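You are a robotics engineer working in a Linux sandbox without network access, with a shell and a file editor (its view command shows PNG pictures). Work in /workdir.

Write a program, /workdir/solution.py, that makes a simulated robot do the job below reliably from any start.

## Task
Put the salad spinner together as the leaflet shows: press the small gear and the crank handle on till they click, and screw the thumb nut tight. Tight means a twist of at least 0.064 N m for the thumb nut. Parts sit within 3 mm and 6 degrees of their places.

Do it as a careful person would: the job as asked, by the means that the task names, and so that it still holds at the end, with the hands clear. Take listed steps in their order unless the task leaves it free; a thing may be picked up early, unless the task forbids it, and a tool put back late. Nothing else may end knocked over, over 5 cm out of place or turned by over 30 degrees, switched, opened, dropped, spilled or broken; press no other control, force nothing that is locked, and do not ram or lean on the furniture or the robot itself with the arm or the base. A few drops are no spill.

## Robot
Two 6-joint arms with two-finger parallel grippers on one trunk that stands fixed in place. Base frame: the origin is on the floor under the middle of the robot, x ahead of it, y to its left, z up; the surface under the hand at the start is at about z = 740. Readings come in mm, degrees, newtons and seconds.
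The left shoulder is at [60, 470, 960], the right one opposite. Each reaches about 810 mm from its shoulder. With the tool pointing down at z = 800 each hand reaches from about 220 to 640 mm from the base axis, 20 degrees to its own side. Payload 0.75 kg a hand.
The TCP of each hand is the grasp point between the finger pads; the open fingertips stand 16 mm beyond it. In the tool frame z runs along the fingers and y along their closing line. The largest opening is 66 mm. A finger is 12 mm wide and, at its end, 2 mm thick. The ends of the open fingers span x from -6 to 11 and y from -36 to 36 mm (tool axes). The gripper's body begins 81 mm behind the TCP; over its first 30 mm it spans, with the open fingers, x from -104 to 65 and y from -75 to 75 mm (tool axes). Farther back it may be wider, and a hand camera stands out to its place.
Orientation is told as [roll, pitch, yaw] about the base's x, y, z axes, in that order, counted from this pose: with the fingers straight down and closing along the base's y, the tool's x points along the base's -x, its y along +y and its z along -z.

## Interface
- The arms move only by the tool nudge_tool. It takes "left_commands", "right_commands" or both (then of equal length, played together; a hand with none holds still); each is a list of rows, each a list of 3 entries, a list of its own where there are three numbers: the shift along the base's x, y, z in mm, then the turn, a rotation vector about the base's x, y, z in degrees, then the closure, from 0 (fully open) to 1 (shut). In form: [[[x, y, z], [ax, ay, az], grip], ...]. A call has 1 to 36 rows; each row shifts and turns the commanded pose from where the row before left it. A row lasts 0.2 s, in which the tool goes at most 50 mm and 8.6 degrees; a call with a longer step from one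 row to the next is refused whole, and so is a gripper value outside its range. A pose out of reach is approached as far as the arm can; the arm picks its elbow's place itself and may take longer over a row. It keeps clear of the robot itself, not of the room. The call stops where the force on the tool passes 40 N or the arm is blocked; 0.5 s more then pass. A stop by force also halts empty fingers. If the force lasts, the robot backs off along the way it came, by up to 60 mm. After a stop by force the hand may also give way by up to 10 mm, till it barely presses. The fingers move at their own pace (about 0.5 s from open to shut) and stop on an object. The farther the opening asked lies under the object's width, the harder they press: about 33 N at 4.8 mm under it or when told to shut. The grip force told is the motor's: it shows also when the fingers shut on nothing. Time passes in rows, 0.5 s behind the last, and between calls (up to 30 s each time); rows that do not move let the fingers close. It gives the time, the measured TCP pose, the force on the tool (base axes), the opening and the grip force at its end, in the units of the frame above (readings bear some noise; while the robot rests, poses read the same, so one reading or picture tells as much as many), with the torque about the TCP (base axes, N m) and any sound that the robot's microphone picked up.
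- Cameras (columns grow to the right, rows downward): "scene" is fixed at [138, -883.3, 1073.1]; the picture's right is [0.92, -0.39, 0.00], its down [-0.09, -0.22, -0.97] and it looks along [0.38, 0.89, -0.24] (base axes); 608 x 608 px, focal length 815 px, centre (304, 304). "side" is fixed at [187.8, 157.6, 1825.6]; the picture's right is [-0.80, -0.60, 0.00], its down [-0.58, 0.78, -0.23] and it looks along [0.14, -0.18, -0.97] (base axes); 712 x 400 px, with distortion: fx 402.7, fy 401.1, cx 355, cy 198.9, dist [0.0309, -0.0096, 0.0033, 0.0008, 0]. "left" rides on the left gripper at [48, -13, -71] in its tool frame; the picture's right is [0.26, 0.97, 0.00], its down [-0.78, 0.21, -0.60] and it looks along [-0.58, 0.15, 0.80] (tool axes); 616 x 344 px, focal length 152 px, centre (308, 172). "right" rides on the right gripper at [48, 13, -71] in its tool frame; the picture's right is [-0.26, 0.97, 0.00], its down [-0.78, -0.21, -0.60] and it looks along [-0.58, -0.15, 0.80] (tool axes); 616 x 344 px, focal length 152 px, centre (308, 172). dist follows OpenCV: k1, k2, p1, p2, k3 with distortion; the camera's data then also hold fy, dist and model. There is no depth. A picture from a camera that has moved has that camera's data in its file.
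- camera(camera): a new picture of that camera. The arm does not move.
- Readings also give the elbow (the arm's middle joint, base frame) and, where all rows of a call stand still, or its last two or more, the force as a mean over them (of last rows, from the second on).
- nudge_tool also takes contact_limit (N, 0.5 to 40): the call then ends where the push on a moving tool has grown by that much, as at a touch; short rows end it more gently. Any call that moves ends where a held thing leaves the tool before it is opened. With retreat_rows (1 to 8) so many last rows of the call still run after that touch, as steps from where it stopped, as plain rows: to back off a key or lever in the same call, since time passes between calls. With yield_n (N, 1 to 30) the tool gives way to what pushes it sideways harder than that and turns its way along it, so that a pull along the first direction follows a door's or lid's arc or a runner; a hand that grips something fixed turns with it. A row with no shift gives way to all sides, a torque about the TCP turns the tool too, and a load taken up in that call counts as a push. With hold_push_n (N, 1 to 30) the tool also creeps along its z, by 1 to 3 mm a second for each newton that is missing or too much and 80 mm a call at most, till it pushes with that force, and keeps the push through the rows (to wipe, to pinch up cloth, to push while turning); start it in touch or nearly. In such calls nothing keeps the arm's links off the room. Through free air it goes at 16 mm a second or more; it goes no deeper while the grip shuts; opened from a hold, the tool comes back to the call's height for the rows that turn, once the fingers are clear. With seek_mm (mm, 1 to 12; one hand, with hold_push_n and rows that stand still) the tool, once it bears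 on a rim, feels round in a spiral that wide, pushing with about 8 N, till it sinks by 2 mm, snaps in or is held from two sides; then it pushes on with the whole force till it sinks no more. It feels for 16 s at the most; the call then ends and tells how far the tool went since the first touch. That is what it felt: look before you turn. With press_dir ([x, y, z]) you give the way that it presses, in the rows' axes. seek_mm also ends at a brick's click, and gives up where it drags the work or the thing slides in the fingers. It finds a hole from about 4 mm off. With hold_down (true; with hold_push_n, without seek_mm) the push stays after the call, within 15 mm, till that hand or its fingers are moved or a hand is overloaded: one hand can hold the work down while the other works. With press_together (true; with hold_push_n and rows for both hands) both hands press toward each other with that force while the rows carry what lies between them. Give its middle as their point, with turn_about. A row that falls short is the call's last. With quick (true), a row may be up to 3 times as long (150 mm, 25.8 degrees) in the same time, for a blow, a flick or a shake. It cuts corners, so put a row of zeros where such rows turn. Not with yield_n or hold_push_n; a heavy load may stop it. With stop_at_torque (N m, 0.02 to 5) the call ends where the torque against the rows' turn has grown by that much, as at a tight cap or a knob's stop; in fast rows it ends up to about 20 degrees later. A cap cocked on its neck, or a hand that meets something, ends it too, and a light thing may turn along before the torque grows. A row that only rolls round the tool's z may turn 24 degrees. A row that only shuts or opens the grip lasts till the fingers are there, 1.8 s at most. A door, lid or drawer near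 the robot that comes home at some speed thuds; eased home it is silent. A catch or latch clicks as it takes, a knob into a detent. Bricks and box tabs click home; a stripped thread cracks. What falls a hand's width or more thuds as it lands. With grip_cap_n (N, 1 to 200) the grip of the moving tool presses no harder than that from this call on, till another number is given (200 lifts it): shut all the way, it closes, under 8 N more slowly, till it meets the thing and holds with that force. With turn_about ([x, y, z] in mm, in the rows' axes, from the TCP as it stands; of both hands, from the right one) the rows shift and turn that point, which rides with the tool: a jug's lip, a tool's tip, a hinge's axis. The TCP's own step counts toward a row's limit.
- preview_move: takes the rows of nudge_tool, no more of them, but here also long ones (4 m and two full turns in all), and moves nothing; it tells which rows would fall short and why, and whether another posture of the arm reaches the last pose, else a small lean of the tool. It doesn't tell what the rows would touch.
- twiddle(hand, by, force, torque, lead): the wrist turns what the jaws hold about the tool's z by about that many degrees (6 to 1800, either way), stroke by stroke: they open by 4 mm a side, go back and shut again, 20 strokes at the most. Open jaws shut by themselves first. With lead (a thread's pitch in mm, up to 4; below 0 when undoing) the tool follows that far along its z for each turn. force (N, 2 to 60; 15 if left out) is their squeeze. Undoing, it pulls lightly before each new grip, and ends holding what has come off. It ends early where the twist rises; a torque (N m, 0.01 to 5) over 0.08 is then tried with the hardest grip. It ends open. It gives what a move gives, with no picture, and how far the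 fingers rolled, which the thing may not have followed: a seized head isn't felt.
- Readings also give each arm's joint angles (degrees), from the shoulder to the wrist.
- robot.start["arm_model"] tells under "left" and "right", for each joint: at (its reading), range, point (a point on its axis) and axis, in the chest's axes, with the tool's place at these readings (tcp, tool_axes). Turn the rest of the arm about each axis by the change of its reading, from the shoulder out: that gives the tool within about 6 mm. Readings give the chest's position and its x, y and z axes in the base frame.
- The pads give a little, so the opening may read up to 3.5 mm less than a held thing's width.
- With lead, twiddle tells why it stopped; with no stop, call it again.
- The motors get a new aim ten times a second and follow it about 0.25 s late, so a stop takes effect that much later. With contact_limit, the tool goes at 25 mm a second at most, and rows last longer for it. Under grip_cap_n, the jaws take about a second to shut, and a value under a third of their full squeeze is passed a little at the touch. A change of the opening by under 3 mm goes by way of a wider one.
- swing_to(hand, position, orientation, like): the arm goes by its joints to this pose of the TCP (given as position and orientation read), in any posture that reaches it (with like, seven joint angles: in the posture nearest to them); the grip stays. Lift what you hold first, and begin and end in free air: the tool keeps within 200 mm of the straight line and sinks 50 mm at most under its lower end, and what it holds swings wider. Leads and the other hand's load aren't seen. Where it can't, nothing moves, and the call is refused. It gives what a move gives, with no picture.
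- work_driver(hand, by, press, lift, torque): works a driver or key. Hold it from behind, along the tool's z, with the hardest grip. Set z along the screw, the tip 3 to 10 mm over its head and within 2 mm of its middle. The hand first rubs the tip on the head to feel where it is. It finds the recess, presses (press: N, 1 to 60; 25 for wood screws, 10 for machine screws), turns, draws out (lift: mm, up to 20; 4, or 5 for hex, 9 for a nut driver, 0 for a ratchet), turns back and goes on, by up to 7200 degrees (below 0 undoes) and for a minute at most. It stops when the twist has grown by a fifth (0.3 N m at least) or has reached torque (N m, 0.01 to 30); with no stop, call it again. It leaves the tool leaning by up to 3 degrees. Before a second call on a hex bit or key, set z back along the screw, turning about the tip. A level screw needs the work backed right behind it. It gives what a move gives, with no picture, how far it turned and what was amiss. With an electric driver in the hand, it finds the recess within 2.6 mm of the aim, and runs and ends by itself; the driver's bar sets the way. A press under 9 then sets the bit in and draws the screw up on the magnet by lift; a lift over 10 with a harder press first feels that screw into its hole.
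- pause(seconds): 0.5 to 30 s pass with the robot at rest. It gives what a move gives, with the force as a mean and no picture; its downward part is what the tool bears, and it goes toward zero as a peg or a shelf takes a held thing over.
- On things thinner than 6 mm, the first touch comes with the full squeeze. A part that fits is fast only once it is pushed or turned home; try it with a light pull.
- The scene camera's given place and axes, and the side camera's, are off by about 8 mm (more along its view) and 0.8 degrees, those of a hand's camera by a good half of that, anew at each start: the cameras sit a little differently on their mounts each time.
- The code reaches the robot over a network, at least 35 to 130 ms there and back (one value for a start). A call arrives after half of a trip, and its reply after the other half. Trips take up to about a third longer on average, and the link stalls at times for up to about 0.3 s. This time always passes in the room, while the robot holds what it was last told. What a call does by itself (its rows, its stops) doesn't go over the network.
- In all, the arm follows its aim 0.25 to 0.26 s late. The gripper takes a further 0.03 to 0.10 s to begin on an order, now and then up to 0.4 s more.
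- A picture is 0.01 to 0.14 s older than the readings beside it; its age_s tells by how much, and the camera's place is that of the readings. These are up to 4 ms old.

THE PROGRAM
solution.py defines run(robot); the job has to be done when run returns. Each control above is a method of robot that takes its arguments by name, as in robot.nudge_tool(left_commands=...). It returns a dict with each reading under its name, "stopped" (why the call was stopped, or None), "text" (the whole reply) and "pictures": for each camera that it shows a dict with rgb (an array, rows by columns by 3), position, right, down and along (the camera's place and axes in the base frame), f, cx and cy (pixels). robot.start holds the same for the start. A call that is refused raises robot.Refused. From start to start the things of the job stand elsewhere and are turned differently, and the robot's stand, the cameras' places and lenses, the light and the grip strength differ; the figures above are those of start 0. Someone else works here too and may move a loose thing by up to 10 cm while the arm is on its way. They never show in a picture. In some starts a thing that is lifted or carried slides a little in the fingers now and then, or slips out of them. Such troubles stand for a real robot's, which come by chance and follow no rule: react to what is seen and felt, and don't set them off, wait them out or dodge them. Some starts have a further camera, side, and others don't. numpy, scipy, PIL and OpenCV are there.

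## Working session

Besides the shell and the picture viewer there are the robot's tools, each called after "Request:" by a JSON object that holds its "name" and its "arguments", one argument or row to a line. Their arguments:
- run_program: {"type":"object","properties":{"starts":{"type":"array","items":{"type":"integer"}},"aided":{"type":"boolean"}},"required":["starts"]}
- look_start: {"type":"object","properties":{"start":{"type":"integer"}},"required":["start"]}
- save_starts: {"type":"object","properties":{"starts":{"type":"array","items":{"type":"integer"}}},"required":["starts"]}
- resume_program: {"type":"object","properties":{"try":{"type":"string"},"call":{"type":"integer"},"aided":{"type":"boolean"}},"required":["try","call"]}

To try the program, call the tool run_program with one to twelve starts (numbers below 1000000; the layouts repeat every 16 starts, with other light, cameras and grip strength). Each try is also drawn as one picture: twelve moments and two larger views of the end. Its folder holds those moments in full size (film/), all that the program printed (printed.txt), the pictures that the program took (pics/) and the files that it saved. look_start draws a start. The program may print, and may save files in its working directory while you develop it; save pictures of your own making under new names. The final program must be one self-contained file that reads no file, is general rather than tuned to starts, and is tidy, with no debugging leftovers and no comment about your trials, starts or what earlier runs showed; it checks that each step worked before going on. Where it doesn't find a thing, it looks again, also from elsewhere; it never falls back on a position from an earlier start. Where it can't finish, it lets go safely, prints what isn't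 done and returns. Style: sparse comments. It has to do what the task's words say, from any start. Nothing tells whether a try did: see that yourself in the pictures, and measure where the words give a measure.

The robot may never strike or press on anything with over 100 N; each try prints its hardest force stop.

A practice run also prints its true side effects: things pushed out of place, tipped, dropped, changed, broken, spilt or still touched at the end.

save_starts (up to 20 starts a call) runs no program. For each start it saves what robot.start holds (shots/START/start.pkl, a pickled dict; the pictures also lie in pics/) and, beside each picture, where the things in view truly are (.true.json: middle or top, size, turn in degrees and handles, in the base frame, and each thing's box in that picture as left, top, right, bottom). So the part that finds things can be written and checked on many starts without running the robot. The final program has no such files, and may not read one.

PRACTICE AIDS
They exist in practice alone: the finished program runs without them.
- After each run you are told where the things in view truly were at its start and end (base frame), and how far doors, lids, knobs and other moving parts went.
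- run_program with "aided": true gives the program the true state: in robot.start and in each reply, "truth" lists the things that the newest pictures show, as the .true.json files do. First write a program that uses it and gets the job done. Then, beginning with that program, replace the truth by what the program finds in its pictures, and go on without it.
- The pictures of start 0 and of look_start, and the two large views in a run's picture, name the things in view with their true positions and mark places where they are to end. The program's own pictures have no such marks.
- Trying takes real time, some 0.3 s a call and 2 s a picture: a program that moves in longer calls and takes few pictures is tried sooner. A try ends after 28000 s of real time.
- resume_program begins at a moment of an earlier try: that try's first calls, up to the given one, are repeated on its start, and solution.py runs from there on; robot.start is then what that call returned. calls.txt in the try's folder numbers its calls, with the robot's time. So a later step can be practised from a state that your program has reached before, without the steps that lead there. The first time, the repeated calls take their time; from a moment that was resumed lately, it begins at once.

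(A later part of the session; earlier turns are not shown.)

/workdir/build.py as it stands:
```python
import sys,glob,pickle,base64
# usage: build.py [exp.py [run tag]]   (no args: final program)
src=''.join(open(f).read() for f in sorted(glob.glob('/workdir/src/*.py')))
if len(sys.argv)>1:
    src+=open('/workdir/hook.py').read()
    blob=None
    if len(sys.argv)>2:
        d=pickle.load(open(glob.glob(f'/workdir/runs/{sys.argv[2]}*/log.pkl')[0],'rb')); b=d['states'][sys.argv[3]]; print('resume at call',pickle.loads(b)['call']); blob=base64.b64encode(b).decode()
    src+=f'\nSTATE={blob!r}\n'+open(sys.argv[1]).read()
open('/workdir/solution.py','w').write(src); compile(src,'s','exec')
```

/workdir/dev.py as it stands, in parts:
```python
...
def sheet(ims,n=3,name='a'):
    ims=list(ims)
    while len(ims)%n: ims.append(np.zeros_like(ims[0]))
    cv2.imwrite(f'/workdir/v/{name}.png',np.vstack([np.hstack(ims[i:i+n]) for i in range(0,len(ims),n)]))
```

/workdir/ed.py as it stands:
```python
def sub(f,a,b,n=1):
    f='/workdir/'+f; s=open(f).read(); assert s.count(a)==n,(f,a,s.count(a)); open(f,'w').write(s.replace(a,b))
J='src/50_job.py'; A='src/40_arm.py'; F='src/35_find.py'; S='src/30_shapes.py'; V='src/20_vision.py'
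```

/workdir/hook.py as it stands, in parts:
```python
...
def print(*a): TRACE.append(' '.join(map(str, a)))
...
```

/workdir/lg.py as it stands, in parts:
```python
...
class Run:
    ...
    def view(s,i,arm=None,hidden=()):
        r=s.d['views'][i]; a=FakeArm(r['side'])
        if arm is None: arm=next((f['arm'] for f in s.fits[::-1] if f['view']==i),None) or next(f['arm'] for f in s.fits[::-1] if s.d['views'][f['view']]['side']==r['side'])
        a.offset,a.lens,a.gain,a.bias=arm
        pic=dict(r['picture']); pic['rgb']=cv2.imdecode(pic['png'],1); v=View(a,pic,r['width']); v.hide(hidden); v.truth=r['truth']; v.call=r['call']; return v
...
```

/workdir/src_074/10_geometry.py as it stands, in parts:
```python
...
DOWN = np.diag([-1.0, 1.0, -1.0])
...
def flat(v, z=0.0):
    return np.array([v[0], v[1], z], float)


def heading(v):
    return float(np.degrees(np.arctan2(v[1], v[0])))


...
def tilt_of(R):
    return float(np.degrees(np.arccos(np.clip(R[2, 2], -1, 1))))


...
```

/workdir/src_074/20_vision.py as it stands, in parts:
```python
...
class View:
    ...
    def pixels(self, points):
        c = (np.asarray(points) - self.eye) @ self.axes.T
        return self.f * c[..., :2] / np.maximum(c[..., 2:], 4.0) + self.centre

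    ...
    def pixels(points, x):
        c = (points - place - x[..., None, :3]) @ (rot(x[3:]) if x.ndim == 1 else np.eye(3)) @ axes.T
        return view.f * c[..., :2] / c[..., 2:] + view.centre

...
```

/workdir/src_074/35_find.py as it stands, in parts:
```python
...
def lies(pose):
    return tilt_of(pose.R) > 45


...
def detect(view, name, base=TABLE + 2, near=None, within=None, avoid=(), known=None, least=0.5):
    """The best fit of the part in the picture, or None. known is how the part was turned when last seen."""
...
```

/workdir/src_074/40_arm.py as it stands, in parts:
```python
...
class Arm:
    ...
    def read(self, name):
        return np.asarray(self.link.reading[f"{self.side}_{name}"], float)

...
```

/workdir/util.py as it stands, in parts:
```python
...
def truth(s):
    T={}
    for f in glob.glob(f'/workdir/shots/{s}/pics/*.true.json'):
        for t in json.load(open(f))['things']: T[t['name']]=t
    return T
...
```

Request:
{"name": "run_program", "arguments": {
  "starts": [164,170,171,172,173,175,176,177,178,179,180,181],
  "aided": true
}}

```text
start 164: the program ran to its end; ended at 431 s after 376 calls; force stops 0; side effects: none; picture: runs/075_start164/film.png
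truly, at the start (base frame, mm): spinner bowl middle [420.0, -29.0, 783.0], turned 83.0 degrees; spinner basket middle [429.0, 288.0, 776.0], turned -89.0 degrees; drive disc middle [584.0, 187.0, 766.0], turned -89.0 degrees; spinner lid middle [552.0, -310.0, 771.0], turned -90.0 degrees; crank wheel middle [372.0, -429.0, 762.0], turned 149.0 degrees; small gear middle [306.0, -170.0, 747.0], turned -55.0 degrees; thumb nut middle [422.0, -301.0, 751.0], turned -22.0 degrees; crank handle middle [334.0, -263.0, 759.0], turned -91.0 degrees; black parts tray middle [490.0, -355.0, 746.0], turned -90.0 degrees; grey parts tray middle [505.0, 240.0, 746.0], turned -89.0 degrees
truly, at the end (base frame, mm): spinner bowl middle [362.0, -7.0, 783.0], turned 86.0 degrees; spinner basket middle [362.0, -7.0, 781.0], turned -118.0 degrees; drive disc middle [362.0, -7.0, 829.0], turned -119.0 degrees; spinner lid middle [361.0, -8.0, 847.0], turned -135.0 degrees; crank wheel middle [319.0, -51.0, 859.0], turned -137.0 degrees; small gear middle [362.0, -7.0, 848.0], turned -49.0 degrees; thumb nut middle [326.0, -44.0, 870.0], turned 4.0 degrees; crank handle middle [291.0, -77.0, 878.0], turned -98.0 degrees; black parts tray middle [490.0, -355.0, 746.0], turned -90.0 degrees; grey parts tray middle [505.0, 240.0, 746.0], turned -89.0 degrees
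[]

start 170: the program ran to its end; ended at 495 s after 415 calls; force stops 0; side effects: none; picture: runs/075_start170/film.png
truly, at the start (base frame, mm): spinner bowl middle [533.0, 48.0, 783.0], turned -77.0 degrees; spinner basket middle [426.0, 393.0, 776.0], turned -94.0 degrees; drive disc middle [571.0, 276.0, 766.0], turned -94.0 degrees; spinner lid middle [552.0, -210.0, 771.0], turned -90.0 degrees; crank wheel middle [381.0, -310.0, 762.0], turned 57.0 degrees; small gear middle [589.0, -342.0, 751.0], turned 129.0 degrees; thumb nut middle [316.0, 2.0, 747.0], turned 106.0 degrees; crank handle middle [347.0, -154.0, 759.0], turned -48.0 degrees; black parts tray middle [490.0, -255.0, 746.0], turned -90.0 degrees; grey parts tray middle [497.0, 337.0, 746.0], turned -94.0 degrees
truly, at the end (base frame, mm): spinner bowl middle [364.0, 46.0, 783.0], turned -81.0 degrees; spinner basket middle [365.0, 46.0, 781.0], turned -139.0 degrees; drive disc middle [364.0, 46.0, 829.0], turned -128.0 degrees; spinner lid middle [364.0, 45.0, 847.0], turned -126.0 degrees; crank wheel middle [329.0, -4.0, 859.0], turned -128.0 degrees; small gear middle [364.0, 46.0, 848.0], turned 102.0 degrees; thumb nut middle [335.0, 3.0, 870.0], turned 128.0 degrees; crank handle middle [305.0, -34.0, 878.0], turned -25.0 degrees; grey parts tray middle [497.0, 337.0, 746.0], turned -94.0 degrees; black parts tray middle [490.0, -255.0, 746.0], turned -90.0 degrees; green napkin middle [497.0, -586.0, 758.0]
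[]

start 171: the program ran to its end; ended at 489 s after 415 calls; force stops 0; side effects: none; picture: runs/075_start171/film.png
truly, at the start (base frame, mm): spinner bowl middle [343.0, -57.0, 783.0], turned -102.0 degrees; spinner basket middle [352.0, 271.0, 776.0], turned -88.0 degrees; drive disc middle [509.0, 172.0, 766.0], turned -88.0 degrees; spinner lid middle [501.0, -305.0, 771.0], turned -93.0 degrees; crank wheel middle [324.0, -265.0, 762.0], turned -66.0 degrees; small gear middle [552.0, 4.0, 747.0], turned 43.0 degrees; thumb nut middle [491.0, -523.0, 747.0], turned 169.0 degrees; crank handle middle [523.0, -93.0, 755.0], turned -150.0 degrees; black parts tray middle [436.0, -347.0, 746.0], turned -93.0 degrees; grey parts tray middle [429.0, 224.0, 746.0], turned -88.0 degrees; green napkin middle [447.0, -686.0, 758.0]
truly, at the end (base frame, mm): spinner bowl middle [352.0, -20.0, 783.0], turned -100.0 degrees; spinner basket middle [352.0, -20.0, 781.0], turned -111.0 degrees; drive disc middle [351.0, -20.0, 829.0], turned -108.0 degrees; spinner lid middle [351.0, -19.0, 847.0], turned -131.0 degrees; crank wheel middle [311.0, -64.0, 859.0], turned -138.0 degrees; small gear middle [351.0, -20.0, 848.0], turned -4.0 degrees; thumb nut middle [318.0, -58.0, 870.0], turned -56.0 degrees; crank handle middle [282.0, -90.0, 878.0], turned -130.0 degrees; black parts tray middle [436.0, -347.0, 746.0], turned -93.0 degrees; grey parts tray middle [430.0, 224.0, 746.0], turned -88.0 degrees; green napkin middle [447.0, -686.0, 758.0]
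[]

start 172: the program ran to its end; ended at 471 s after 410 calls; force stops 0; side effects: none; picture: runs/075_start172/film.png
truly, at the start (base frame, mm): spinner bowl middle [576.0, -24.0, 783.0], turned 75.0 degrees; spinner basket middle [411.0, 311.0, 776.0], turned -84.0 degrees; drive disc middle [575.0, 223.0, 766.0], turned -84.0 degrees; spinner lid middle [572.0, -279.0, 772.0], turned 64.0 degrees; crank wheel middle [395.0, -375.0, 762.0], turned -90.0 degrees; small gear middle [349.0, 4.0, 747.0], turned -31.0 degrees; thumb nut middle [298.0, -390.0, 747.0], turned 70.0 degrees; crank handle middle [297.0, -229.0, 755.0], turned -166.0 degrees; black parts tray middle [490.0, -305.0, 746.0], turned -90.0 degrees; green napkin middle [497.0, -636.0, 758.0]; grey parts tray middle [491.0, 269.0, 746.0], turned -84.0 degrees
truly, at the end (base frame, mm): spinner bowl middle [367.0, 0.0, 783.0], turned 80.0 degrees; spinner basket middle [367.0, 0.0, 781.0], turned -113.0 degrees; drive disc middle [367.0, 1.0, 829.0], turned -110.0 degrees; spinner lid middle [367.0, 1.0, 847.0], turned -130.0 degrees; crank wheel middle [328.0, -46.0, 859.0], turned -129.0 degrees; small gear middle [367.0, 1.0, 848.0], turned -28.0 degrees; thumb nut middle [334.0, -38.0, 870.0], turned 99.0 degrees; crank handle middle [304.0, -76.0, 878.0], turned -154.0 degrees; black parts tray middle [490.0, -305.0, 746.0], turned -90.0 degrees; grey parts tray middle [491.0, 269.0, 746.0], turned -84.0 degrees; green napkin middle [497.0, -636.0, 758.0]
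[]

start 173: the program ran to its end; ended at 513 s after 456 calls; force stops 0; side effects: none; picture: runs/075_start173/film.png
truly, at the start (base frame, mm): spinner bowl middle [514.0, 110.0, 783.0], turned 91.0 degrees; spinner basket middle [355.0, 461.0, 776.0], turned -89.0 degrees; drive disc middle [510.0, 360.0, 766.0], turned -89.0 degrees; spinner lid middle [502.0, -110.0, 771.0], turned -90.0 degrees; crank wheel middle [367.0, -273.0, 762.0], turned -96.0 degrees; small gear middle [300.0, -42.0, 751.0], turned -7.0 degrees; thumb nut middle [538.0, -237.0, 751.0], turned 136.0 degrees; crank handle middle [286.0, -175.0, 759.0], turned -105.0 degrees; black parts tray middle [440.0, -155.0, 746.0], turned -90.0 degrees; grey parts tray middle [431.0, 413.0, 746.0], turned -89.0 degrees; spinner leaflet middle [800.0, 183.0, 873.0], turned -96.0 degrees
truly, at the end (base frame, mm): spinner bowl middle [348.0, 80.0, 783.0], turned 92.0 degrees; spinner basket middle [348.0, 80.0, 781.0], turned -130.0 degrees; drive disc middle [348.0, 79.0, 829.0], turned -131.0 degrees; spinner lid middle [347.0, 79.0, 847.0], turned -117.0 degrees; crank wheel middle [321.0, 25.0, 859.0], turned -114.0 degrees; small gear middle [348.0, 79.0, 848.0], turned 37.0 degrees; thumb nut middle [324.0, 33.0, 870.0], turned 171.0 degrees; crank handle middle [305.0, -10.0, 878.0], turned 133.0 degrees; grey parts tray middle [431.0, 413.0, 746.0], turned -89.0 degrees; black parts tray middle [442.0, -153.0, 746.0], turned -91.0 degrees; green napkin middle [447.0, -486.0, 758.0]
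['Trouble: stopped in row 1 (left hand): the held thing left t', 'Trouble: stopped in row 1 (left hand): the held thing left t']

start 175: the program ran to its end; ended at 471 s after 401 calls; force stops 0; side effects: none; picture: runs/075_start175/film.png
truly, at the start (base frame, mm): spinner bowl middle [512.0, 53.0, 783.0], turned 179.0 degrees; spinner basket middle [375.0, 384.0, 776.0], turned -96.0 degrees; drive disc middle [516.0, 264.0, 766.0], turned -96.0 degrees; spinner lid middle [491.0, -214.0, 771.0], turned -87.0 degrees; crank wheel middle [332.0, -299.0, 762.0], turned -51.0 degrees; small gear middle [510.0, -364.0, 751.0], turned 118.0 degrees; thumb nut middle [269.0, 54.0, 747.0], turned -4.0 degrees; crank handle middle [417.0, -396.0, 759.0], turned 115.0 degrees; black parts tray middle [432.0, -262.0, 746.0], turned -87.0 degrees; grey parts tray middle [444.0, 326.0, 746.0], turned -96.0 degrees
truly, at the end (base frame, mm): spinner bowl middle [356.0, -5.0, 783.0], turned 174.0 degrees; spinner basket middle [356.0, -6.0, 781.0], turned -139.0 degrees; drive disc middle [357.0, -5.0, 829.0], turned -126.0 degrees; spinner lid middle [358.0, -5.0, 847.0], turned -132.0 degrees; crank wheel middle [317.0, -49.0, 859.0], turned -137.0 degrees; small gear middle [357.0, -5.0, 848.0], turned 166.0 degrees; thumb nut middle [324.0, -43.0, 870.0], turned 8.0 degrees; crank handle middle [289.0, -75.0, 878.0], turned -107.0 degrees; black parts tray middle [432.0, -262.0, 746.0], turned -87.0 degrees; grey parts tray middle [444.0, 326.0, 746.0], turned -96.0 degrees; green napkin middle [447.0, -586.0, 758.0]
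[]

start 176: the program ran to its end; ended at 505 s after 426 calls; force stops 0; side effects: none; picture: runs/075_start176/film.png
truly, at the start (base frame, mm): spinner bowl middle [516.0, -26.0, 783.0], turned 6.0 degrees; spinner basket middle [367.0, 336.0, 776.0], turned -89.0 degrees; drive disc middle [521.0, 232.0, 766.0], turned -89.0 degrees; spinner lid middle [497.0, -257.0, 771.0], turned -91.0 degrees; crank wheel middle [304.0, -365.0, 762.0], turned 93.0 degrees; small gear middle [381.0, 18.0, 747.0], turned -8.0 degrees; thumb nut middle [266.0, 21.0, 747.0], turned -18.0 degrees; crank handle middle [389.0, -103.0, 755.0], turned -173.0 degrees; grey parts tray middle [443.0, 286.0, 746.0], turned -89.0 degrees; black parts tray middle [434.0, -301.0, 746.0], turned -91.0 degrees
truly, at the end (base frame, mm): spinner bowl middle [375.0, -3.0, 783.0], turned 4.0 degrees; spinner basket middle [375.0, -4.0, 781.0], turned -125.0 degrees; drive disc middle [376.0, -4.0, 829.0], turned -123.0 degrees; spinner lid middle [377.0, -4.0, 847.0], turned -134.0 degrees; crank wheel middle [335.0, -47.0, 859.0], turned -138.0 degrees; small gear middle [376.0, -4.0, 848.0], turned 48.0 degrees; thumb nut middle [342.0, -41.0, 870.0], turned -38.0 degrees; crank handle middle [306.0, -73.0, 878.0], turned -133.0 degrees; black parts tray middle [431.0, -300.0, 746.0], turned -91.0 degrees; grey parts tray middle [443.0, 286.0, 746.0], turned -89.0 degrees; green napkin middle [447.0, -636.0, 758.0]
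[]

start 177: the program ran to its end; ended at 503 s after 395 calls; force stops 0; side effects: none; picture: runs/075_start177/film.png
truly, at the start (base frame, mm): spinner bowl middle [465.0, 35.0, 783.0], turned -90.0 degrees; spinner basket middle [353.0, 382.0, 776.0], turned -89.0 degrees; drive disc middle [508.0, 280.0, 766.0], turned -89.0 degrees; spinner lid middle [502.0, -210.0, 771.0], turned -90.0 degrees; crank wheel middle [320.0, -308.0, 762.0], turned 27.0 degrees; small gear middle [314.0, -216.0, 751.0], turned -148.0 degrees; thumb nut middle [330.0, -71.0, 747.0], turned -135.0 degrees; crank handle middle [391.0, -416.0, 755.0], turned -20.0 degrees; black parts tray middle [440.0, -255.0, 746.0], turned -90.0 degrees; grey parts tray middle [429.0, 334.0, 746.0], turned -89.0 degrees
truly, at the end (base frame, mm): spinner bowl middle [372.0, 0.0, 783.0], turned -89.0 degrees; spinner basket middle [372.0, 1.0, 781.0], turned -132.0 degrees; drive disc middle [372.0, 2.0, 829.0], turned -131.0 degrees; spinner lid middle [373.0, 1.0, 847.0], turned -135.0 degrees; crank wheel middle [331.0, -41.0, 859.0], turned -134.0 degrees; small gear middle [372.0, 2.0, 848.0], turned 5.0 degrees; thumb nut middle [337.0, -34.0, 870.0], turned -147.0 degrees; crank handle middle [304.0, -69.0, 878.0], turned 29.0 degrees; grey parts tray middle [429.0, 334.0, 746.0], turned -89.0 degrees; black parts tray middle [440.0, -255.0, 746.0], turned -90.0 degrees; green napkin middle [447.0, -586.0, 758.0]
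[]

start 178: the program ran to its end; ended at 502 s after 419 calls; force stops 0; side effects: none; picture: runs/075_start178/film.png
truly, at the start (base frame, mm): spinner bowl middle [555.0, 84.0, 783.0], turned -99.0 degrees; spinner basket middle [423.0, 420.0, 776.0], turned -88.0 degrees; drive disc middle [580.0, 321.0, 766.0], turned -88.0 degrees; spinner lid middle [552.0, -160.0, 771.0], turned -90.0 degrees; crank wheel middle [388.0, -316.0, 762.0], turned -17.0 degrees; small gear middle [365.0, 28.0, 747.0], turned -134.0 degrees; thumb nut middle [291.0, -65.0, 747.0], turned 2.0 degrees; crank handle middle [290.0, -222.0, 755.0], turned -103.0 degrees; grey parts tray middle [500.0, 373.0, 746.0], turned -88.0 degrees; black parts tray middle [490.0, -205.0, 746.0], turned -90.0 degrees
truly, at the end (base frame, mm): spinner bowl middle [356.0, 24.0, 783.0], turned -98.0 degrees; spinner basket middle [356.0, 24.0, 781.0], turned -131.0 degrees; drive disc middle [356.0, 25.0, 829.0], turned -114.0 degrees; spinner lid middle [357.0, 25.0, 847.0], turned -133.0 degrees; crank wheel middle [314.0, -17.0, 859.0], turned -145.0 degrees; small gear middle [356.0, 25.0, 848.0], turned -119.0 degrees; thumb nut middle [322.0, -12.0, 870.0], turned 94.0 degrees; crank handle middle [282.0, -39.0, 878.0], turned -87.0 degrees; grey parts tray middle [500.0, 373.0, 746.0], turned -88.0 degrees; black parts tray middle [490.0, -205.0, 746.0], turned -90.0 degrees; green napkin middle [497.0, -536.0, 758.0]
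[]

start 179: the program ran to its end; ended at 441 s after 361 calls; force stops 0; side effects: none; picture: runs/075_start179/film.png
truly, at the start (base frame, mm): spinner bowl middle [445.0, 73.0, 783.0], turned -105.0 degrees; spinner basket middle [426.0, 444.0, 776.0], turned -98.0 degrees; drive disc middle [562.0, 318.0, 766.0], turned -98.0 degrees; spinner lid middle [552.0, -160.0, 771.0], turned -90.0 degrees; crank wheel middle [377.0, -290.0, 762.0], turned 84.0 degrees; small gear middle [423.0, -117.0, 751.0], turned 126.0 degrees; thumb nut middle [516.0, -333.0, 751.0], turned -117.0 degrees; crank handle middle [560.0, -287.0, 759.0], turned 79.0 degrees; black parts tray middle [490.0, -205.0, 746.0], turned -90.0 degrees; grey parts tray middle [493.0, 384.0, 746.0], turned -98.0 degrees
truly, at the end (base frame, mm): spinner bowl middle [358.0, 34.0, 783.0], turned -104.0 degrees; spinner basket middle [358.0, 33.0, 781.0], turned -149.0 degrees; drive disc middle [359.0, 34.0, 829.0], turned -129.0 degrees; spinner lid middle [359.0, 35.0, 847.0], turned -126.0 degrees; crank wheel middle [324.0, -14.0, 859.0], turned -124.0 degrees; small gear middle [359.0, 34.0, 848.0], turned 98.0 degrees; thumb nut middle [329.0, -7.0, 870.0], turned 31.0 degrees; crank handle middle [302.0, -46.0, 878.0], turned 119.0 degrees; grey parts tray middle [493.0, 384.0, 746.0], turned -98.0 degrees; black parts tray middle [490.0, -205.0, 746.0], turned -90.0 degrees; green napkin middle [497.0, -536.0, 758.0]
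[]

start 180: the program ran to its end; ended at 448 s after 397 calls; force stops 0; side effects: none; picture: runs/075_start180/film.png
truly, at the start (base frame, mm): spinner bowl middle [420.0, -29.0, 783.0], turned 83.0 degrees; spinner basket middle [429.0, 288.0, 776.0], turned -89.0 degrees; drive disc middle [584.0, 187.0, 766.0], turned -89.0 degrees; spinner lid middle [552.0, -310.0, 771.0], turned -90.0 degrees; crank wheel middle [372.0, -429.0, 762.0], turned 149.0 degrees; small gear middle [306.0, -170.0, 747.0], turned -55.0 degrees; thumb nut middle [422.0, -301.0, 751.0], turned -22.0 degrees; crank handle middle [334.0, -263.0, 759.0], turned -91.0 degrees; black parts tray middle [490.0, -355.0, 746.0], turned -90.0 degrees; grey parts tray middle [505.0, 240.0, 746.0], turned -89.0 degrees; green napkin middle [497.0, -686.0, 758.0]
truly, at the end (base frame, mm): spinner bowl middle [357.0, -9.0, 783.0], turned 86.0 degrees; spinner basket middle [358.0, -10.0, 781.0], turned -115.0 degrees; drive disc middle [358.0, -10.0, 829.0], turned -117.0 degrees; spinner lid middle [358.0, -9.0, 847.0], turned -125.0 degrees; crank wheel middle [324.0, -58.0, 859.0], turned -122.0 degrees; small gear middle [358.0, -10.0, 848.0], turned -29.0 degrees; thumb nut middle [329.0, -50.0, 870.0], turned 8.0 degrees; crank handle middle [304.0, -91.0, 878.0], turned -120.0 degrees; black parts tray middle [490.0, -355.0, 746.0], turned -90.0 degrees; grey parts tray middle [505.0, 240.0, 746.0], turned -89.0 degrees
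[]

start 181: the program ran to its end; ended at 481 s after 415 calls; force stops 0; side effects: none; picture: runs/075_start181/film.png
truly, at the start (base frame, mm): spinner bowl middle [515.0, -15.0, 783.0], turned -90.0 degrees; spinner basket middle [439.0, 306.0, 776.0], turned -93.0 degrees; drive disc middle [586.0, 192.0, 766.0], turned -93.0 degrees; spinner lid middle [552.0, -260.0, 771.0], turned -90.0 degrees; crank wheel middle [383.0, -359.0, 762.0], turned -7.0 degrees; small gear middle [365.0, 42.0, 747.0], turned 97.0 degrees; thumb nut middle [377.0, -127.0, 747.0], turned 94.0 degrees; crank handle middle [333.0, -274.0, 759.0], turned 179.0 degrees; grey parts tray middle [511.0, 251.0, 746.0], turned -93.0 degrees; black parts tray middle [490.0, -305.0, 746.0], turned -90.0 degrees
truly, at the end (base frame, mm): spinner bowl middle [358.0, 5.0, 783.0], turned -90.0 degrees; spinner basket middle [357.0, 5.0, 781.0], turned -126.0 degrees; drive disc middle [358.0, 4.0, 829.0], turned -70.0 degrees; spinner lid middle [357.0, 4.0, 847.0], turned -127.0 degrees; crank wheel middle [322.0, -44.0, 859.0], turned -122.0 degrees; small gear middle [358.0, 4.0, 848.0], turned 119.0 degrees; thumb nut middle [327.0, -37.0, 870.0], turned 82.0 degrees; crank handle middle [301.0, -77.0, 878.0], turned 152.0 degrees; black parts tray middle [490.0, -305.0, 746.0], turned -90.0 degrees; grey parts tray middle [511.0, 251.0, 746.0], turned -93.0 degrees; green napkin middle [498.0, -636.0, 758.0]
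[]
```

```bash
cd /workdir && cat > t97.py <<'E'
import sys,glob,pickle,re,numpy as np
for tag in sys.argv[1:]:
  for d in sorted(glob.glob(f'/workdir/runs/{tag}*/')):
    T=open(d+'trace.txt').read()
    m=np.array(re.findall(r'roll: (\d+) tcp \S+ q6 (-?\d+) T([-\d.]+) F(-?\d+)',T),float)
    if not len(m): print(d[-13:],'no nut'); continue
    big=m[m[:,0]>100]; small=m[m[:,0]<5]; free=np.median(big[:-1,2])
    print(d[-13:],'strokes',len(big),'free %.2f'%free,'stop %.2f'%(big[-1,2]-free),'twists',np.round(small[:,2]-free,2).tolist(),'snaps',T.count('snap'),set(re.findall(r'heard: (.*)',T))-{'snap'} or '')
E
python3 t97.py 074 075
```

```text
074_start161/ strokes 8 free 0.02 stop -0.06 twists [0.13, 0.2] snaps 2 
074_start162/ strokes 8 free 0.02 stop -0.06 twists [0.16, 0.16] snaps 2 
074_start163/ strokes 8 free 0.00 stop 0.00 twists [0.15, 0.13, 0.12, 0.23] snaps 2 
074_start165/ strokes 8 free 0.01 stop -0.03 twists [0.15, 0.19] snaps 2 
074_start166/ strokes 8 free -0.01 stop -0.04 twists [0.13, 0.14, 0.22] snaps 2 
074_start167/ strokes 8 free 0.01 stop 0.04 twists [0.09, 0.12, 0.08, 0.11, 0.0, 0.06, 0.12, 0.13, 0.15, 0.16, 0.22] snaps 2 
074_start168/ strokes 8 free 0.00 stop -0.06 twists [0.21, 0.21] snaps 2 
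074_start169/ strokes 8 free 0.03 stop -0.07 twists [0.11, 0.17, 0.15] snaps 2 
074_start174/ strokes 8 free 0.03 stop -0.06 twists [0.11, 0.17, 0.21] snaps 2 
074_start182/ strokes 8 free 0.03 stop -0.02 twists [0.1, 0.2] snaps 2 
074_start214/ strokes 8 free 0.02 stop -0.08 twists [0.12, 0.11, 0.12, 0.18, 0.26] snaps 2 
074_start230/ strokes 8 free 0.01 stop -0.12 twists [0.12, 0.15, 0.19] snaps 2 
075_start164/ strokes 8 free 0.01 stop -0.02 twists [0.16, 0.15, 0.14, 0.2] snaps 2 
075_start170/ strokes 8 free 0.00 stop 0.01 twists [0.26] snaps 2 
075_start171/ strokes 8 free 0.02 stop -0.05 twists [0.12, 0.12, 0.14, 0.16, 0.06, 0.01, 0.09, 0.13, 0.19] snaps 2 
075_start172/ strokes 8 free -0.02 stop -0.02 twists [0.18, 0.2] snaps 2 
075_start173/ strokes 8 free 0.01 stop -0.15 twists [0.11, 0.12, 0.06, 0.13, 0.17, 0.17] snaps 2 
075_start175/ strokes 8 free 0.01 stop -0.04 twists [0.14, 0.11, 0.23] snaps 2 
075_start176/ strokes 8 free 0.01 stop -0.08 twists [0.12, 0.11, 0.11, 0.11, 0.16, 0.08, 0.12, 0.27] snaps 2 
075_start177/ strokes 8 free 0.02 stop -0.03 twists [0.12, 0.15, 0.23] snaps 2 
075_start178/ strokes 8 free -0.01 stop -0.08 twists [0.14, 0.13, 0.12, 0.11, 0.12, 0.21, 0.21] snaps 2 
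075_start179/ strokes 8 free 0.00 stop -0.06 twists [0.11, 0.16, 0.18] snaps 2 
075_start180/ strokes 8 free -0.01 stop 0.00 twists [0.28] snaps 2 
075_start181/ strokes 8 free 0.01 stop -0.03 twists [0.12, 0.16, 0.12, 0.12, 0.18, 0.21] snaps 2 
```

```bash
cd /workdir && tail -n +8 x19.py && python3 build.py x19.py
```

```text
def go(j):
    rng = np.random.default_rng(int(abs(j.link.reading['right_position'][0] * 10 + j.link.reading['left_ft_force'][0] * 1000)))
    j.attempt(j.survey)
    def get():
        arm = j.choose_arm('handle')[0]
        j.pick(arm, 'handle', 0)
        if lies(j.parts['handle']): raise Failed('fallen')
        j.hand = arm
    res = []
    for i in range(5):
        ok = j.attempt(get); res.append(int(ok))
        print(f'ROUND {i} {ok} {tr("handle")}')
        if not ok or i == 4: break
        arm = j.hand; p = j.free_place(arm, 'handle') + flat(rng.uniform(-25, 25, 2)); R = arm.pose[1]
        R = tool_frame(heading(p - arm.shoulder) - 80 * SIDE[arm.side], rng.uniform(35, 75))
        arm.travel(flat(p, rng.uniform(850, 900)), R, 900.0, 25.0)
        arm.grip(50); j.link.call('pause', seconds=1.5); arm.holds = None
        arm.look(); print(f'DROP -> {tr("handle")}'); res.append(tr('handle').split()[-1])
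    _print(res); j.attempt(j.clear_hands)
def dump():
    open('trace.txt', 'w').write('\n'.join(TRACE) + '\n')
    pickle.dump(dict(log=LOG, fits=FITS, views=VIEWS, states=STATES), open('log.pkl', 'wb'))
```

Request:
{"name": "run_program", "arguments": {
  "starts": [183,184,185,186],
  "aided": true
}}

```text
start 183: the program ran to its end; ended at 295 s after 225 calls; force stops 0; side effects: none; picture: runs/076_start183/film.png
truly, at the start (base frame, mm): spinner bowl middle [519.0, 131.0, 783.0], turned -84.0 degrees; spinner basket middle [428.0, 493.0, 776.0], turned -93.0 degrees; drive disc middle [575.0, 379.0, 766.0], turned -93.0 degrees; spinner lid middle [553.0, -98.0, 771.0], turned -92.0 degrees; crank wheel middle [390.0, -200.0, 762.0], turned 84.0 degrees; small gear middle [320.0, 231.0, 747.0], turned -152.0 degrees; thumb nut middle [346.0, -80.0, 751.0], turned 165.0 degrees; crank handle middle [604.0, -217.0, 759.0], turned 73.0 degrees; black parts tray middle [490.0, -141.0, 746.0], turned -92.0 degrees; grey parts tray middle [500.0, 439.0, 746.0], turned -93.0 degrees
truly, at the end (base frame, mm): spinner bowl middle [519.0, 131.0, 783.0], turned -84.0 degrees; spinner basket middle [428.0, 493.0, 776.0], turned -93.0 degrees; drive disc middle [575.0, 379.0, 766.0], turned -93.0 degrees; spinner lid middle [500.0, -102.0, 771.0], turned -90.0 degrees; crank wheel middle [390.0, -200.0, 762.0], turned 84.0 degrees; small gear middle [320.0, 231.0, 747.0], turned -152.0 degrees; thumb nut middle [346.0, -80.0, 751.0], turned 165.0 degrees; crank handle middle [483.0, -350.0, 755.0], turned -121.0 degrees; grey parts tray middle [500.0, 439.0, 746.0], turned -93.0 degrees; green napkin middle [499.0, -486.0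, 753.0]; black parts tray middle [490.0, -141.0, 746.0], turned -92.0 degrees
[1, 't83)', 1, 't83)', 1, 't85)', 1, 't85)', 1]

start 184: the program ran to its end; ended at 269 s after 168 calls; force stops 0; side effects: none; picture: runs/076_start184/film.png
truly, at the start (base frame, mm): spinner bowl middle [522.0, -18.0, 783.0], turned -84.0 degrees; spinner basket middle [434.0, 330.0, 776.0], turned -91.0 degrees; drive disc middle [585.0, 223.0, 766.0], turned -91.0 degrees; spinner lid middle [540.0, -243.0, 771.0], turned -86.0 degrees; crank wheel middle [370.0, -371.0, 762.0], turned -131.0 degrees; small gear middle [370.0, 37.0, 747.0], turned 30.0 degrees; thumb nut middle [547.0, -378.0, 751.0], turned -62.0 degrees; crank handle middle [477.0, -377.0, 759.0], turned -174.0 degrees; black parts tray middle [481.0, -291.0, 746.0], turned -86.0 degrees; grey parts tray middle [508.0, 279.0, 746.0], turned -91.0 degrees; green napkin middle [497.0, -636.0, 758.0]
truly, at the end (base frame, mm): spinner bowl middle [522.0, -18.0, 783.0], turned -84.0 degrees; spinner basket middle [434.0, 330.0, 776.0], turned -91.0 degrees; drive disc middle [585.0, 223.0, 766.0], turned -91.0 degrees; spinner lid middle [540.0, -242.0, 771.0], turned -86.0 degrees; crank wheel middle [370.0, -371.0, 762.0], turned -131.0 degrees; small gear middle [370.0, 37.0, 747.0], turned 30.0 degrees; thumb nut middle [556.0, -376.0, 751.0], turned -61.0 degrees; crank handle middle [519.0, -395.0, 755.0], turned -134.0 degrees; black parts tray middle [481.0, -291.0, 746.0], turned -86.0 degrees; grey parts tray middle [508.0, 279.0, 746.0], turned -91.0 degrees; green napkin middle [497.0, -636.0, 758.0]
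[1, 't83)', 0]

start 185: the program ran to its end; ended at 272 s after 198 calls; force stops 0; side effects: none; picture: runs/076_start185/film.png
truly, at the start (base frame, mm): spinner bowl middle [465.0, 35.0, 783.0], turned -90.0 degrees; spinner basket middle [377.0, 353.0, 776.0], turned -93.0 degrees; drive disc middle [525.0, 240.0, 766.0], turned -93.0 degrees; spinner lid middle [516.0, -257.0, 771.0], turned 138.0 degrees; crank wheel middle [313.0, -335.0, 762.0], turned 134.0 degrees; small gear middle [505.0, -88.0, 747.0], turned -100.0 degrees; thumb nut middle [286.0, 12.0, 747.0], turned 60.0 degrees; crank handle middle [286.0, -138.0, 759.0], turned 164.0 degrees; grey parts tray middle [450.0, 299.0, 746.0], turned -93.0 degrees; black parts tray middle [440.0, -255.0, 746.0], turned -90.0 degrees; spinner leaflet middle [785.0, 137.0, 873.0], turned -96.0 degrees
truly, at the end (base frame, mm): spinner bowl middle [465.0, 35.0, 783.0], turned -90.0 degrees; spinner basket middle [377.0, 353.0, 776.0], turned -93.0 degrees; drive disc middle [525.0, 240.0, 766.0], turned -93.0 degrees; spinner lid middle [516.0, -257.0, 771.0], turned 138.0 degrees; crank wheel middle [313.0, -335.0, 762.0], turned 134.0 degrees; small gear middle [505.0, -88.0, 747.0], turned -100.0 degrees; thumb nut middle [286.0, 12.0, 747.0], turned 60.0 degrees; crank handle middle [343.0, -225.0, 759.0], turned -5.0 degrees; black parts tray middle [440.0, -255.0, 746.0], turned -90.0 degrees; grey parts tray middle [450.0, 299.0, 746.0], turned -93.0 degrees; green napkin middle [447.0, -586.0, 758.0]
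[1, 't180)', 1, 't0)', 1, 't83)', 1, 't0)', 1]

start 186: the program ran to its end; ended at 313 s after 229 calls; force stops 0; side effects: none; picture: runs/076_start186/film.png
truly, at the start (base frame, mm): spinner bowl middle [533.0, 48.0, 783.0], turned -77.0 degrees; spinner basket middle [426.0, 393.0, 776.0], turned -94.0 degrees; drive disc middle [571.0, 276.0, 766.0], turned -94.0 degrees; spinner lid middle [552.0, -210.0, 771.0], turned -90.0 degrees; crank wheel middle [381.0, -310.0, 762.0], turned 57.0 degrees; small gear middle [589.0, -342.0, 751.0], turned 129.0 degrees; thumb nut middle [316.0, 2.0, 747.0], turned 106.0 degrees; crank handle middle [347.0, -154.0, 759.0], turned -48.0 degrees; grey parts tray middle [497.0, 337.0, 746.0], turned -94.0 degrees; black parts tray middle [490.0, -255.0, 746.0], turned -90.0 degrees
truly, at the end (base frame, mm): spinner bowl middle [533.0, 48.0, 783.0], turned -77.0 degrees; spinner basket middle [426.0, 393.0, 776.0], turned -94.0 degrees; drive disc middle [571.0, 276.0, 766.0], turned -94.0 degrees; spinner lid middle [552.0, -210.0, 771.0], turned -90.0 degrees; crank wheel middle [382.0, -311.0, 762.0], turned 55.0 degrees; small gear middle [589.0, -342.0, 751.0], turned 129.0 degrees; thumb nut middle [316.0, 2.0, 747.0], turned 106.0 degrees; crank handle middle [549.0, -460.0, 755.0], turned -99.0 degrees; grey parts tray middle [497.0, 337.0, 746.0], turned -94.0 degrees; black parts tray middle [490.0, -255.0, 746.0], turned -90.0 degrees; green napkin middle [498.0, -585.0, 757.0]
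[1, 't180)', 1, 't83)', 1, 't0)', 1, 't83)', 1]
```

```bash
cd /workdir && cut -c1-190 runs/076_start184/trace.txt | tail -n +3 | head -50
```

```text
 30 pick: handle (472.4,-372.6,745.1 y-0 t0.1 s1.00/52) r lean1 q6 -3 str429 w22.1 held 4.6,0.0,27.9 T(478,-378 z768 y-174 t0)
ROUND 0 True T(478,-378 z768 y-174 t0)
 30 free_place: 364.0,-208.0,744.0
   [33] heard: thud
DROP -> T(522,-391 z737 y-137 t83)
 47 lower: BLOCKED 0.8,0.4,10.1
 53 search: handle (504.2,-380.9,752.0 y-130 t83.0 s1.00/36) T(519,-395 z737 y-134 t83)
 59 lower: BLOCKED 2.7,-0.1,8.3
 65 lower: BLOCKED 1.5,0.8,9.7
Trouble: the handle could not be gripped.
Trouble: the handle could not be gripped.
Trouble: the handle could not be gripped.
Trouble: the handle could not be gripped.
Trouble: the handle could not be gripped.
Trouble: the handle could not be gripped.
Trouble: the handle could not be gripped.
Trouble: the handle could not be gripped.
ROUND 1 False T(519,-395 z737 y-134 t83)
```

```bash
cd /workdir && cat > t98.py <<'E'
from lg import *
r=Run('076_start184')
V=r.d['views']; ims=[]
for i in [i for i,v in enumerate(V) if v['call']>36][:20]:
    v=r.view(i); t=v.truth['handle']; c=np.array(t['centre'],float)+[-5,5,0]
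    q=detect(v,'handle',744,flat(c,744),120)
    uv=np.clip(v.pixels(c).astype(int),0,[615,343]); im=cv2.copyMakeBorder(np.clip(v.rgb[...,::-1],0,255).astype(np.uint8),100,100,100,100,cv2.BORDER_CONSTANT)
    im=cv2.resize(im[uv[1]+20:uv[1]+180,uv[0]+20:uv[0]+180],(240,240),interpolation=cv2.INTER_CUBIC); cv2.putText(im,f'v{i} c{v.call} '+(f'{q.support:.2f} t{tilt_of(q.R):.0f} ax{heading(q.R[:,2]):.0f}' if q else 'None'),(2,14),0,.45,(0,255,255)); ims.append(im)
    print(i,v.call,v.p,round(heading(v.R[:,1])-90),round(tilt_of(v.R@DOWN)))
sheet(ims,5,'a')
E
python3 t98.py
```

```text
12 38 [ 473.87 -372.72  810.8 ] 13 0
13 42 [ 519.17 -384.49  814.31] 20 0
14 44 [ 530.04 -395.77  803.13] -35 34
15 50 [ 527.58 -390.14  808.76] -34 0
16 53 [ 508.03 -377.63  920.7 ] 11 1
17 55 [ 513.63 -396.43  802.71] -219 3
18 62 [ 528.22 -399.56  803.24] -37 37
19 70 [ 520.94 -395.99  811.02] -38 15
20 72 [ 517.27 -390.69  811.55] 19 1
21 74 [ 521.97 -396.58  809.28] -38 16
22 76 [ 517.21 -390.46  812.28] 19 1
23 78 [ 521.84 -396.28  807.43] -38 16
24 80 [ 515.38 -390.93  812.4 ] 19 1
25 84 [ 520.02 -397.23  806.02] -38 15
26 86 [ 516.07 -389.05  812.62] 19 1
27 88 [ 522.71 -397.46  807.39] -38 16
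28 90 [ 518.16 -391.57  811.01] 19 1
29 92 [ 522.36 -395.56  808.18] -38 16
30 94 [ 516.34 -391.24  812.5 ] 19 1
31 98 [ 519.89 -396.64  806.83] -38 15
```

View /workdir/v/a.png

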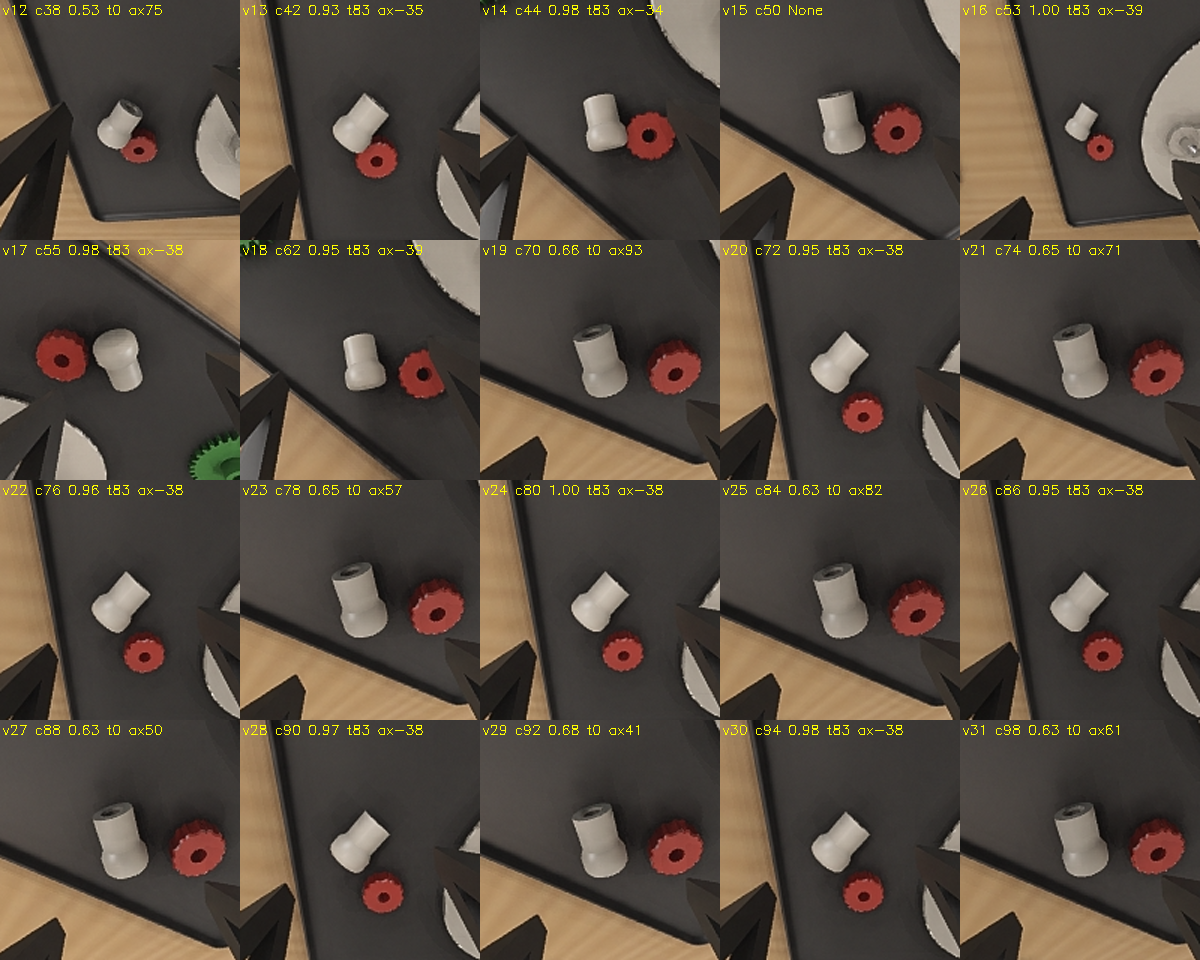

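```bash
cd /workdir && python3 - <<'E'
from ed import *
sub(J,'''                continue
            self.parts[name] = pose
            error =''','''                continue
            if lies(pose) != lies(self.parts[name]):
                self.blocked.setdefault(name, []).append(R)
            self.parts[name] = pose
            error =''')
E
python3 build.py x17.py
```

```text
(no output)
```

Request:
{"name": "run_program", "arguments": {
  "starts": [187,188,189,190],
  "aided": true
}}

```text
start 187: the program ran to its end; ended at 482 s after 370 calls; force stops 0; side effects: none; picture: runs/077_start187/film.png
truly, at the start (base frame, mm): spinner bowl middle [343.0, -57.0, 783.0], turned -102.0 degrees; spinner basket middle [352.0, 271.0, 776.0], turned -88.0 degrees; drive disc middle [509.0, 172.0, 766.0], turned -88.0 degrees; spinner lid middle [501.0, -305.0, 771.0], turned -93.0 degrees; crank wheel middle [324.0, -265.0, 762.0], turned -66.0 degrees; small gear middle [552.0, 4.0, 747.0], turned 43.0 degrees; thumb nut middle [491.0, -523.0, 747.0], turned 169.0 degrees; crank handle middle [523.0, -93.0, 755.0], turned -150.0 degrees; black parts tray middle [436.0, -347.0, 746.0], turned -93.0 degrees; grey parts tray middle [429.0, 224.0, 746.0], turned -88.0 degrees; green napkin middle [447.0, -686.0, 758.0]
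truly, at the end (base frame, mm): spinner bowl middle [353.0, -19.0, 783.0], turned -101.0 degrees; spinner basket middle [353.0, -20.0, 781.0], turned -113.0 degrees; drive disc middle [354.0, -21.0, 829.0], turned -113.0 degrees; spinner lid middle [353.0, -20.0, 847.0], turned -123.0 degrees; crank wheel middle [451.0, -303.0, 763.0], turned -156.0 degrees; small gear middle [552.0, 4.0, 747.0], turned 43.0 degrees; thumb nut middle [491.0, -523.0, 747.0], turned 169.0 degrees; crank handle middle [523.0, -93.0, 755.0], turned -150.0 degrees; black parts tray middle [437.0, -347.0, 746.0], turned -93.0 degrees; grey parts tray middle [429.0, 224.0, 746.0], turned -88.0 degrees; green napkin middle [447.0, -686.0, 758.0]
['Trouble INJECT T(467,-291 z723 y-58 t165)', 'Trouble: fallen over.', 'Trouble RESULT True T(455,-306 z744 y-157 t0)', 'Trouble INJECT T(472,-303 z722 y-54 t165)', 'Trouble: fallen over.', 'Trouble RESULT True T(451,-303 z744 y-156 t0)']

start 188: the program ran to its end; ended at 511 s after 389 calls; force stops 0; side effects: none; picture: runs/077_start188/film.png
truly, at the start (base frame, mm): spinner bowl middle [576.0, -24.0, 783.0], turned 75.0 degrees; spinner basket middle [411.0, 311.0, 776.0], turned -84.0 degrees; drive disc middle [575.0, 223.0, 766.0], turned -84.0 degrees; spinner lid middle [572.0, -279.0, 772.0], turned 64.0 degrees; crank wheel middle [395.0, -375.0, 762.0], turned -90.0 degrees; small gear middle [349.0, 4.0, 747.0], turned -31.0 degrees; thumb nut middle [298.0, -390.0, 747.0], turned 70.0 degrees; crank handle middle [297.0, -229.0, 755.0], turned -166.0 degrees; black parts tray middle [490.0, -305.0, 746.0], turned -90.0 degrees; grey parts tray middle [491.0, 269.0, 746.0], turned -84.0 degrees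; green napkin middle [497.0, -636.0, 758.0]
truly, at the end (base frame, mm): spinner bowl middle [374.0, 2.0, 783.0], turned 78.0 degrees; spinner basket middle [374.0, 1.0, 781.0], turned -115.0 degrees; drive disc middle [373.0, 1.0, 829.0], turned -115.0 degrees; spinner lid middle [373.0, 1.0, 847.0], turned -123.0 degrees; crank wheel middle [469.0, -364.0, 763.0], turned -165.0 degrees; small gear middle [389.0, -204.0, 751.0], turned -51.0 degrees; thumb nut middle [298.0, -390.0, 747.0], turned 70.0 degrees; crank handle middle [297.0, -229.0, 755.0], turned -166.0 degrees; black parts tray middle [490.0, -305.0, 746.0], turned -90.0 degrees; green napkin middle [497.0, -636.0, 758.0]; grey parts tray middle [491.0, 269.0, 746.0], turned -84.0 degrees; blue checked towel middle [777.0, -643.0, 756.0]
['Trouble INJECT T(477,-339 z722 y-89 t165)', 'Trouble: fallen over.', 'Trouble RESULT True T(471,-364 z744 y-165 t0)', 'Trouble INJECT T(476,-360 z722 y-80 t165)', 'Trouble: fallen over.', 'Trouble RESULT True T(469,-364 z744 y-165 t0)']

start 189: the program ran to its end; ended at 534 s after 394 calls; force stops 0; side effects: none; picture: runs/077_start189/film.png
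truly, at the start (base frame, mm): spinner bowl middle [514.0, 110.0, 783.0], turned 91.0 degrees; spinner basket middle [355.0, 461.0, 776.0], turned -89.0 degrees; drive disc middle [510.0, 360.0, 766.0], turned -89.0 degrees; spinner lid middle [502.0, -110.0, 771.0], turned -90.0 degrees; crank wheel middle [367.0, -273.0, 762.0], turned -96.0 degrees; small gear middle [300.0, -42.0, 751.0], turned -7.0 degrees; thumb nut middle [538.0, -237.0, 751.0], turned 136.0 degrees; crank handle middle [286.0, -175.0, 759.0], turned -105.0 degrees; black parts tray middle [440.0, -155.0, 746.0], turned -90.0 degrees; grey parts tray middle [431.0, 413.0, 746.0], turned -89.0 degrees
truly, at the end (base frame, mm): spinner bowl middle [349.0, 80.0, 783.0], turned 90.0 degrees; spinner basket middle [349.0, 79.0, 781.0], turned -137.0 degrees; drive disc middle [349.0, 79.0, 829.0], turned -128.0 degrees; spinner lid middle [350.0, 80.0, 847.0], turned -114.0 degrees; crank wheel middle [425.0, -165.0, 763.0], turned -85.0 degrees; small gear middle [301.0, -362.0, 747.0], turned -19.0 degrees; thumb nut middle [539.0, -239.0, 751.0], turned 136.0 degrees; crank handle middle [287.0, -178.0, 759.0], turned -105.0 degrees; black parts tray middle [441.0, -157.0, 746.0], turned -90.0 degrees; grey parts tray middle [431.0, 413.0, 746.0], turned -89.0 degrees; green napkin middle [447.0, -486.0, 758.0]
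['Trouble INJECT T(411,-197 z723 y-80 t165)', 'Trouble: fallen over.', 'Trouble RESULT True T(426,-165 z744 y-84 t0)', 'Trouble INJECT T(415,-204 z720 y-46 t164)', 'Trouble: fallen over.', 'Trouble RESULT True T(425,-165 z744 y-85 t0)']

start 190: the program ran to its end; ended at 509 s after 387 calls; force stops 0; side effects: none; picture: runs/077_start190/film.png
truly, at the start (base frame, mm): spinner bowl middle [486.0, 50.0, 783.0], turned -173.0 degrees; spinner basket middle [475.0, 373.0, 776.0], turned -84.0 degrees; drive disc middle [638.0, 285.0, 766.0], turned -84.0 degrees; spinner lid middle [606.0, -231.0, 771.0], turned -85.0 degrees; crank wheel middle [445.0, -324.0, 762.0], turned -90.0 degrees; small gear middle [446.0, -80.0, 747.0], turned 88.0 degrees; thumb nut middle [349.0, -287.0, 747.0], turned 167.0 degrees; crank handle middle [491.0, -450.0, 755.0], turned -14.0 degrees; black parts tray middle [540.0, -255.0, 746.0], turned -90.0 degrees
truly, at the end (base frame, mm): spinner bowl middle [407.0, 9.0, 783.0], turned -173.0 degrees; spinner basket middle [407.0, 8.0, 781.0], turned -124.0 degrees; drive disc middle [406.0, 8.0, 829.0], turned -117.0 degrees; spinner lid middle [405.0, 9.0, 847.0], turned -126.0 degrees; crank wheel middle [494.0, -316.0, 763.0], turned -161.0 degrees; small gear middle [435.0, -189.0, 751.0], turned 49.0 degrees; thumb nut middle [349.0, -287.0, 747.0], turned 167.0 degrees; crank handle middle [493.0, -457.0, 755.0], turned -16.0 degrees; black parts tray middle [540.0, -253.0, 746.0], turned -90.0 degrees; green napkin middle [548.0, -586.0, 758.0]; grey parts tray middle [555.0, 332.0, 746.0], turned -84.0 degrees; blue checked towel middle [827.0, -593.0, 756.0]
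['Trouble INJECT T(470,-315 z723 y-61 t165)', 'Trouble: fallen over.', 'Trouble RESULT True T(493,-316 z744 y-161 t0)', 'Trouble INJECT T(477,-302 z722 y-54 t165)', 'Trouble: fallen over.', 'Trouble RESULT True T(494,-316 z744 y-161 t0)']
```

```bash
cd /workdir && python3 build.py && rm -rf src_078 && cp -r src src_078 && cp solution.py solution_078.py && awk 'length>120' solution.py; wc -l solution.py; python3 -m pyflakes solution.py 2>&1 | head; grep -n "truth\|open(\|pickle\|print(" solution.py; sed -n 1,40p solution.py
```

```text
1732 solution.py
python3.13: No module named pyflakes
1709:                print(f"Trouble: {trouble}.")
1732:    print("Not done: " + "; ".join(words for words, _ in steps) if steps else "The salad spinner is put together.")
"""Assembles the salad spinner by visual servoing with the two hand cameras (mm, degrees, newtons)."""
from collections import deque, namedtuple
from contextlib import suppress
from copy import copy
from itertools import product

import cv2
import numpy as np
from scipy.ndimage import gaussian_filter, gaussian_filter1d, map_coordinates
from scipy.spatial.transform import Rotation

UP = np.array([0.0, 0.0, 1.0])
DOWN = np.diag([-1.0, 1.0, -1.0])
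FLANGE = np.array([[0.0, 0.0, 1.0], [0.0, 1.0, 0.0], [-1.0, 0.0, 0.0]])
SIDE = {"left": 1, "right": -1}
TABLE = 740.0


class Failed(Exception):
    pass


# ---------------------------------------------------------------- geometry

def rot(vector):
    return Rotation.from_rotvec(np.radians(np.asarray(vector, float))).as_matrix()


def rotvec(matrix):
    return np.degrees(Rotation.from_matrix(matrix).as_rotvec())


def spin(angle):
    return rot(UP * angle)


def norm(v):
    return float(np.linalg.norm(v))
```

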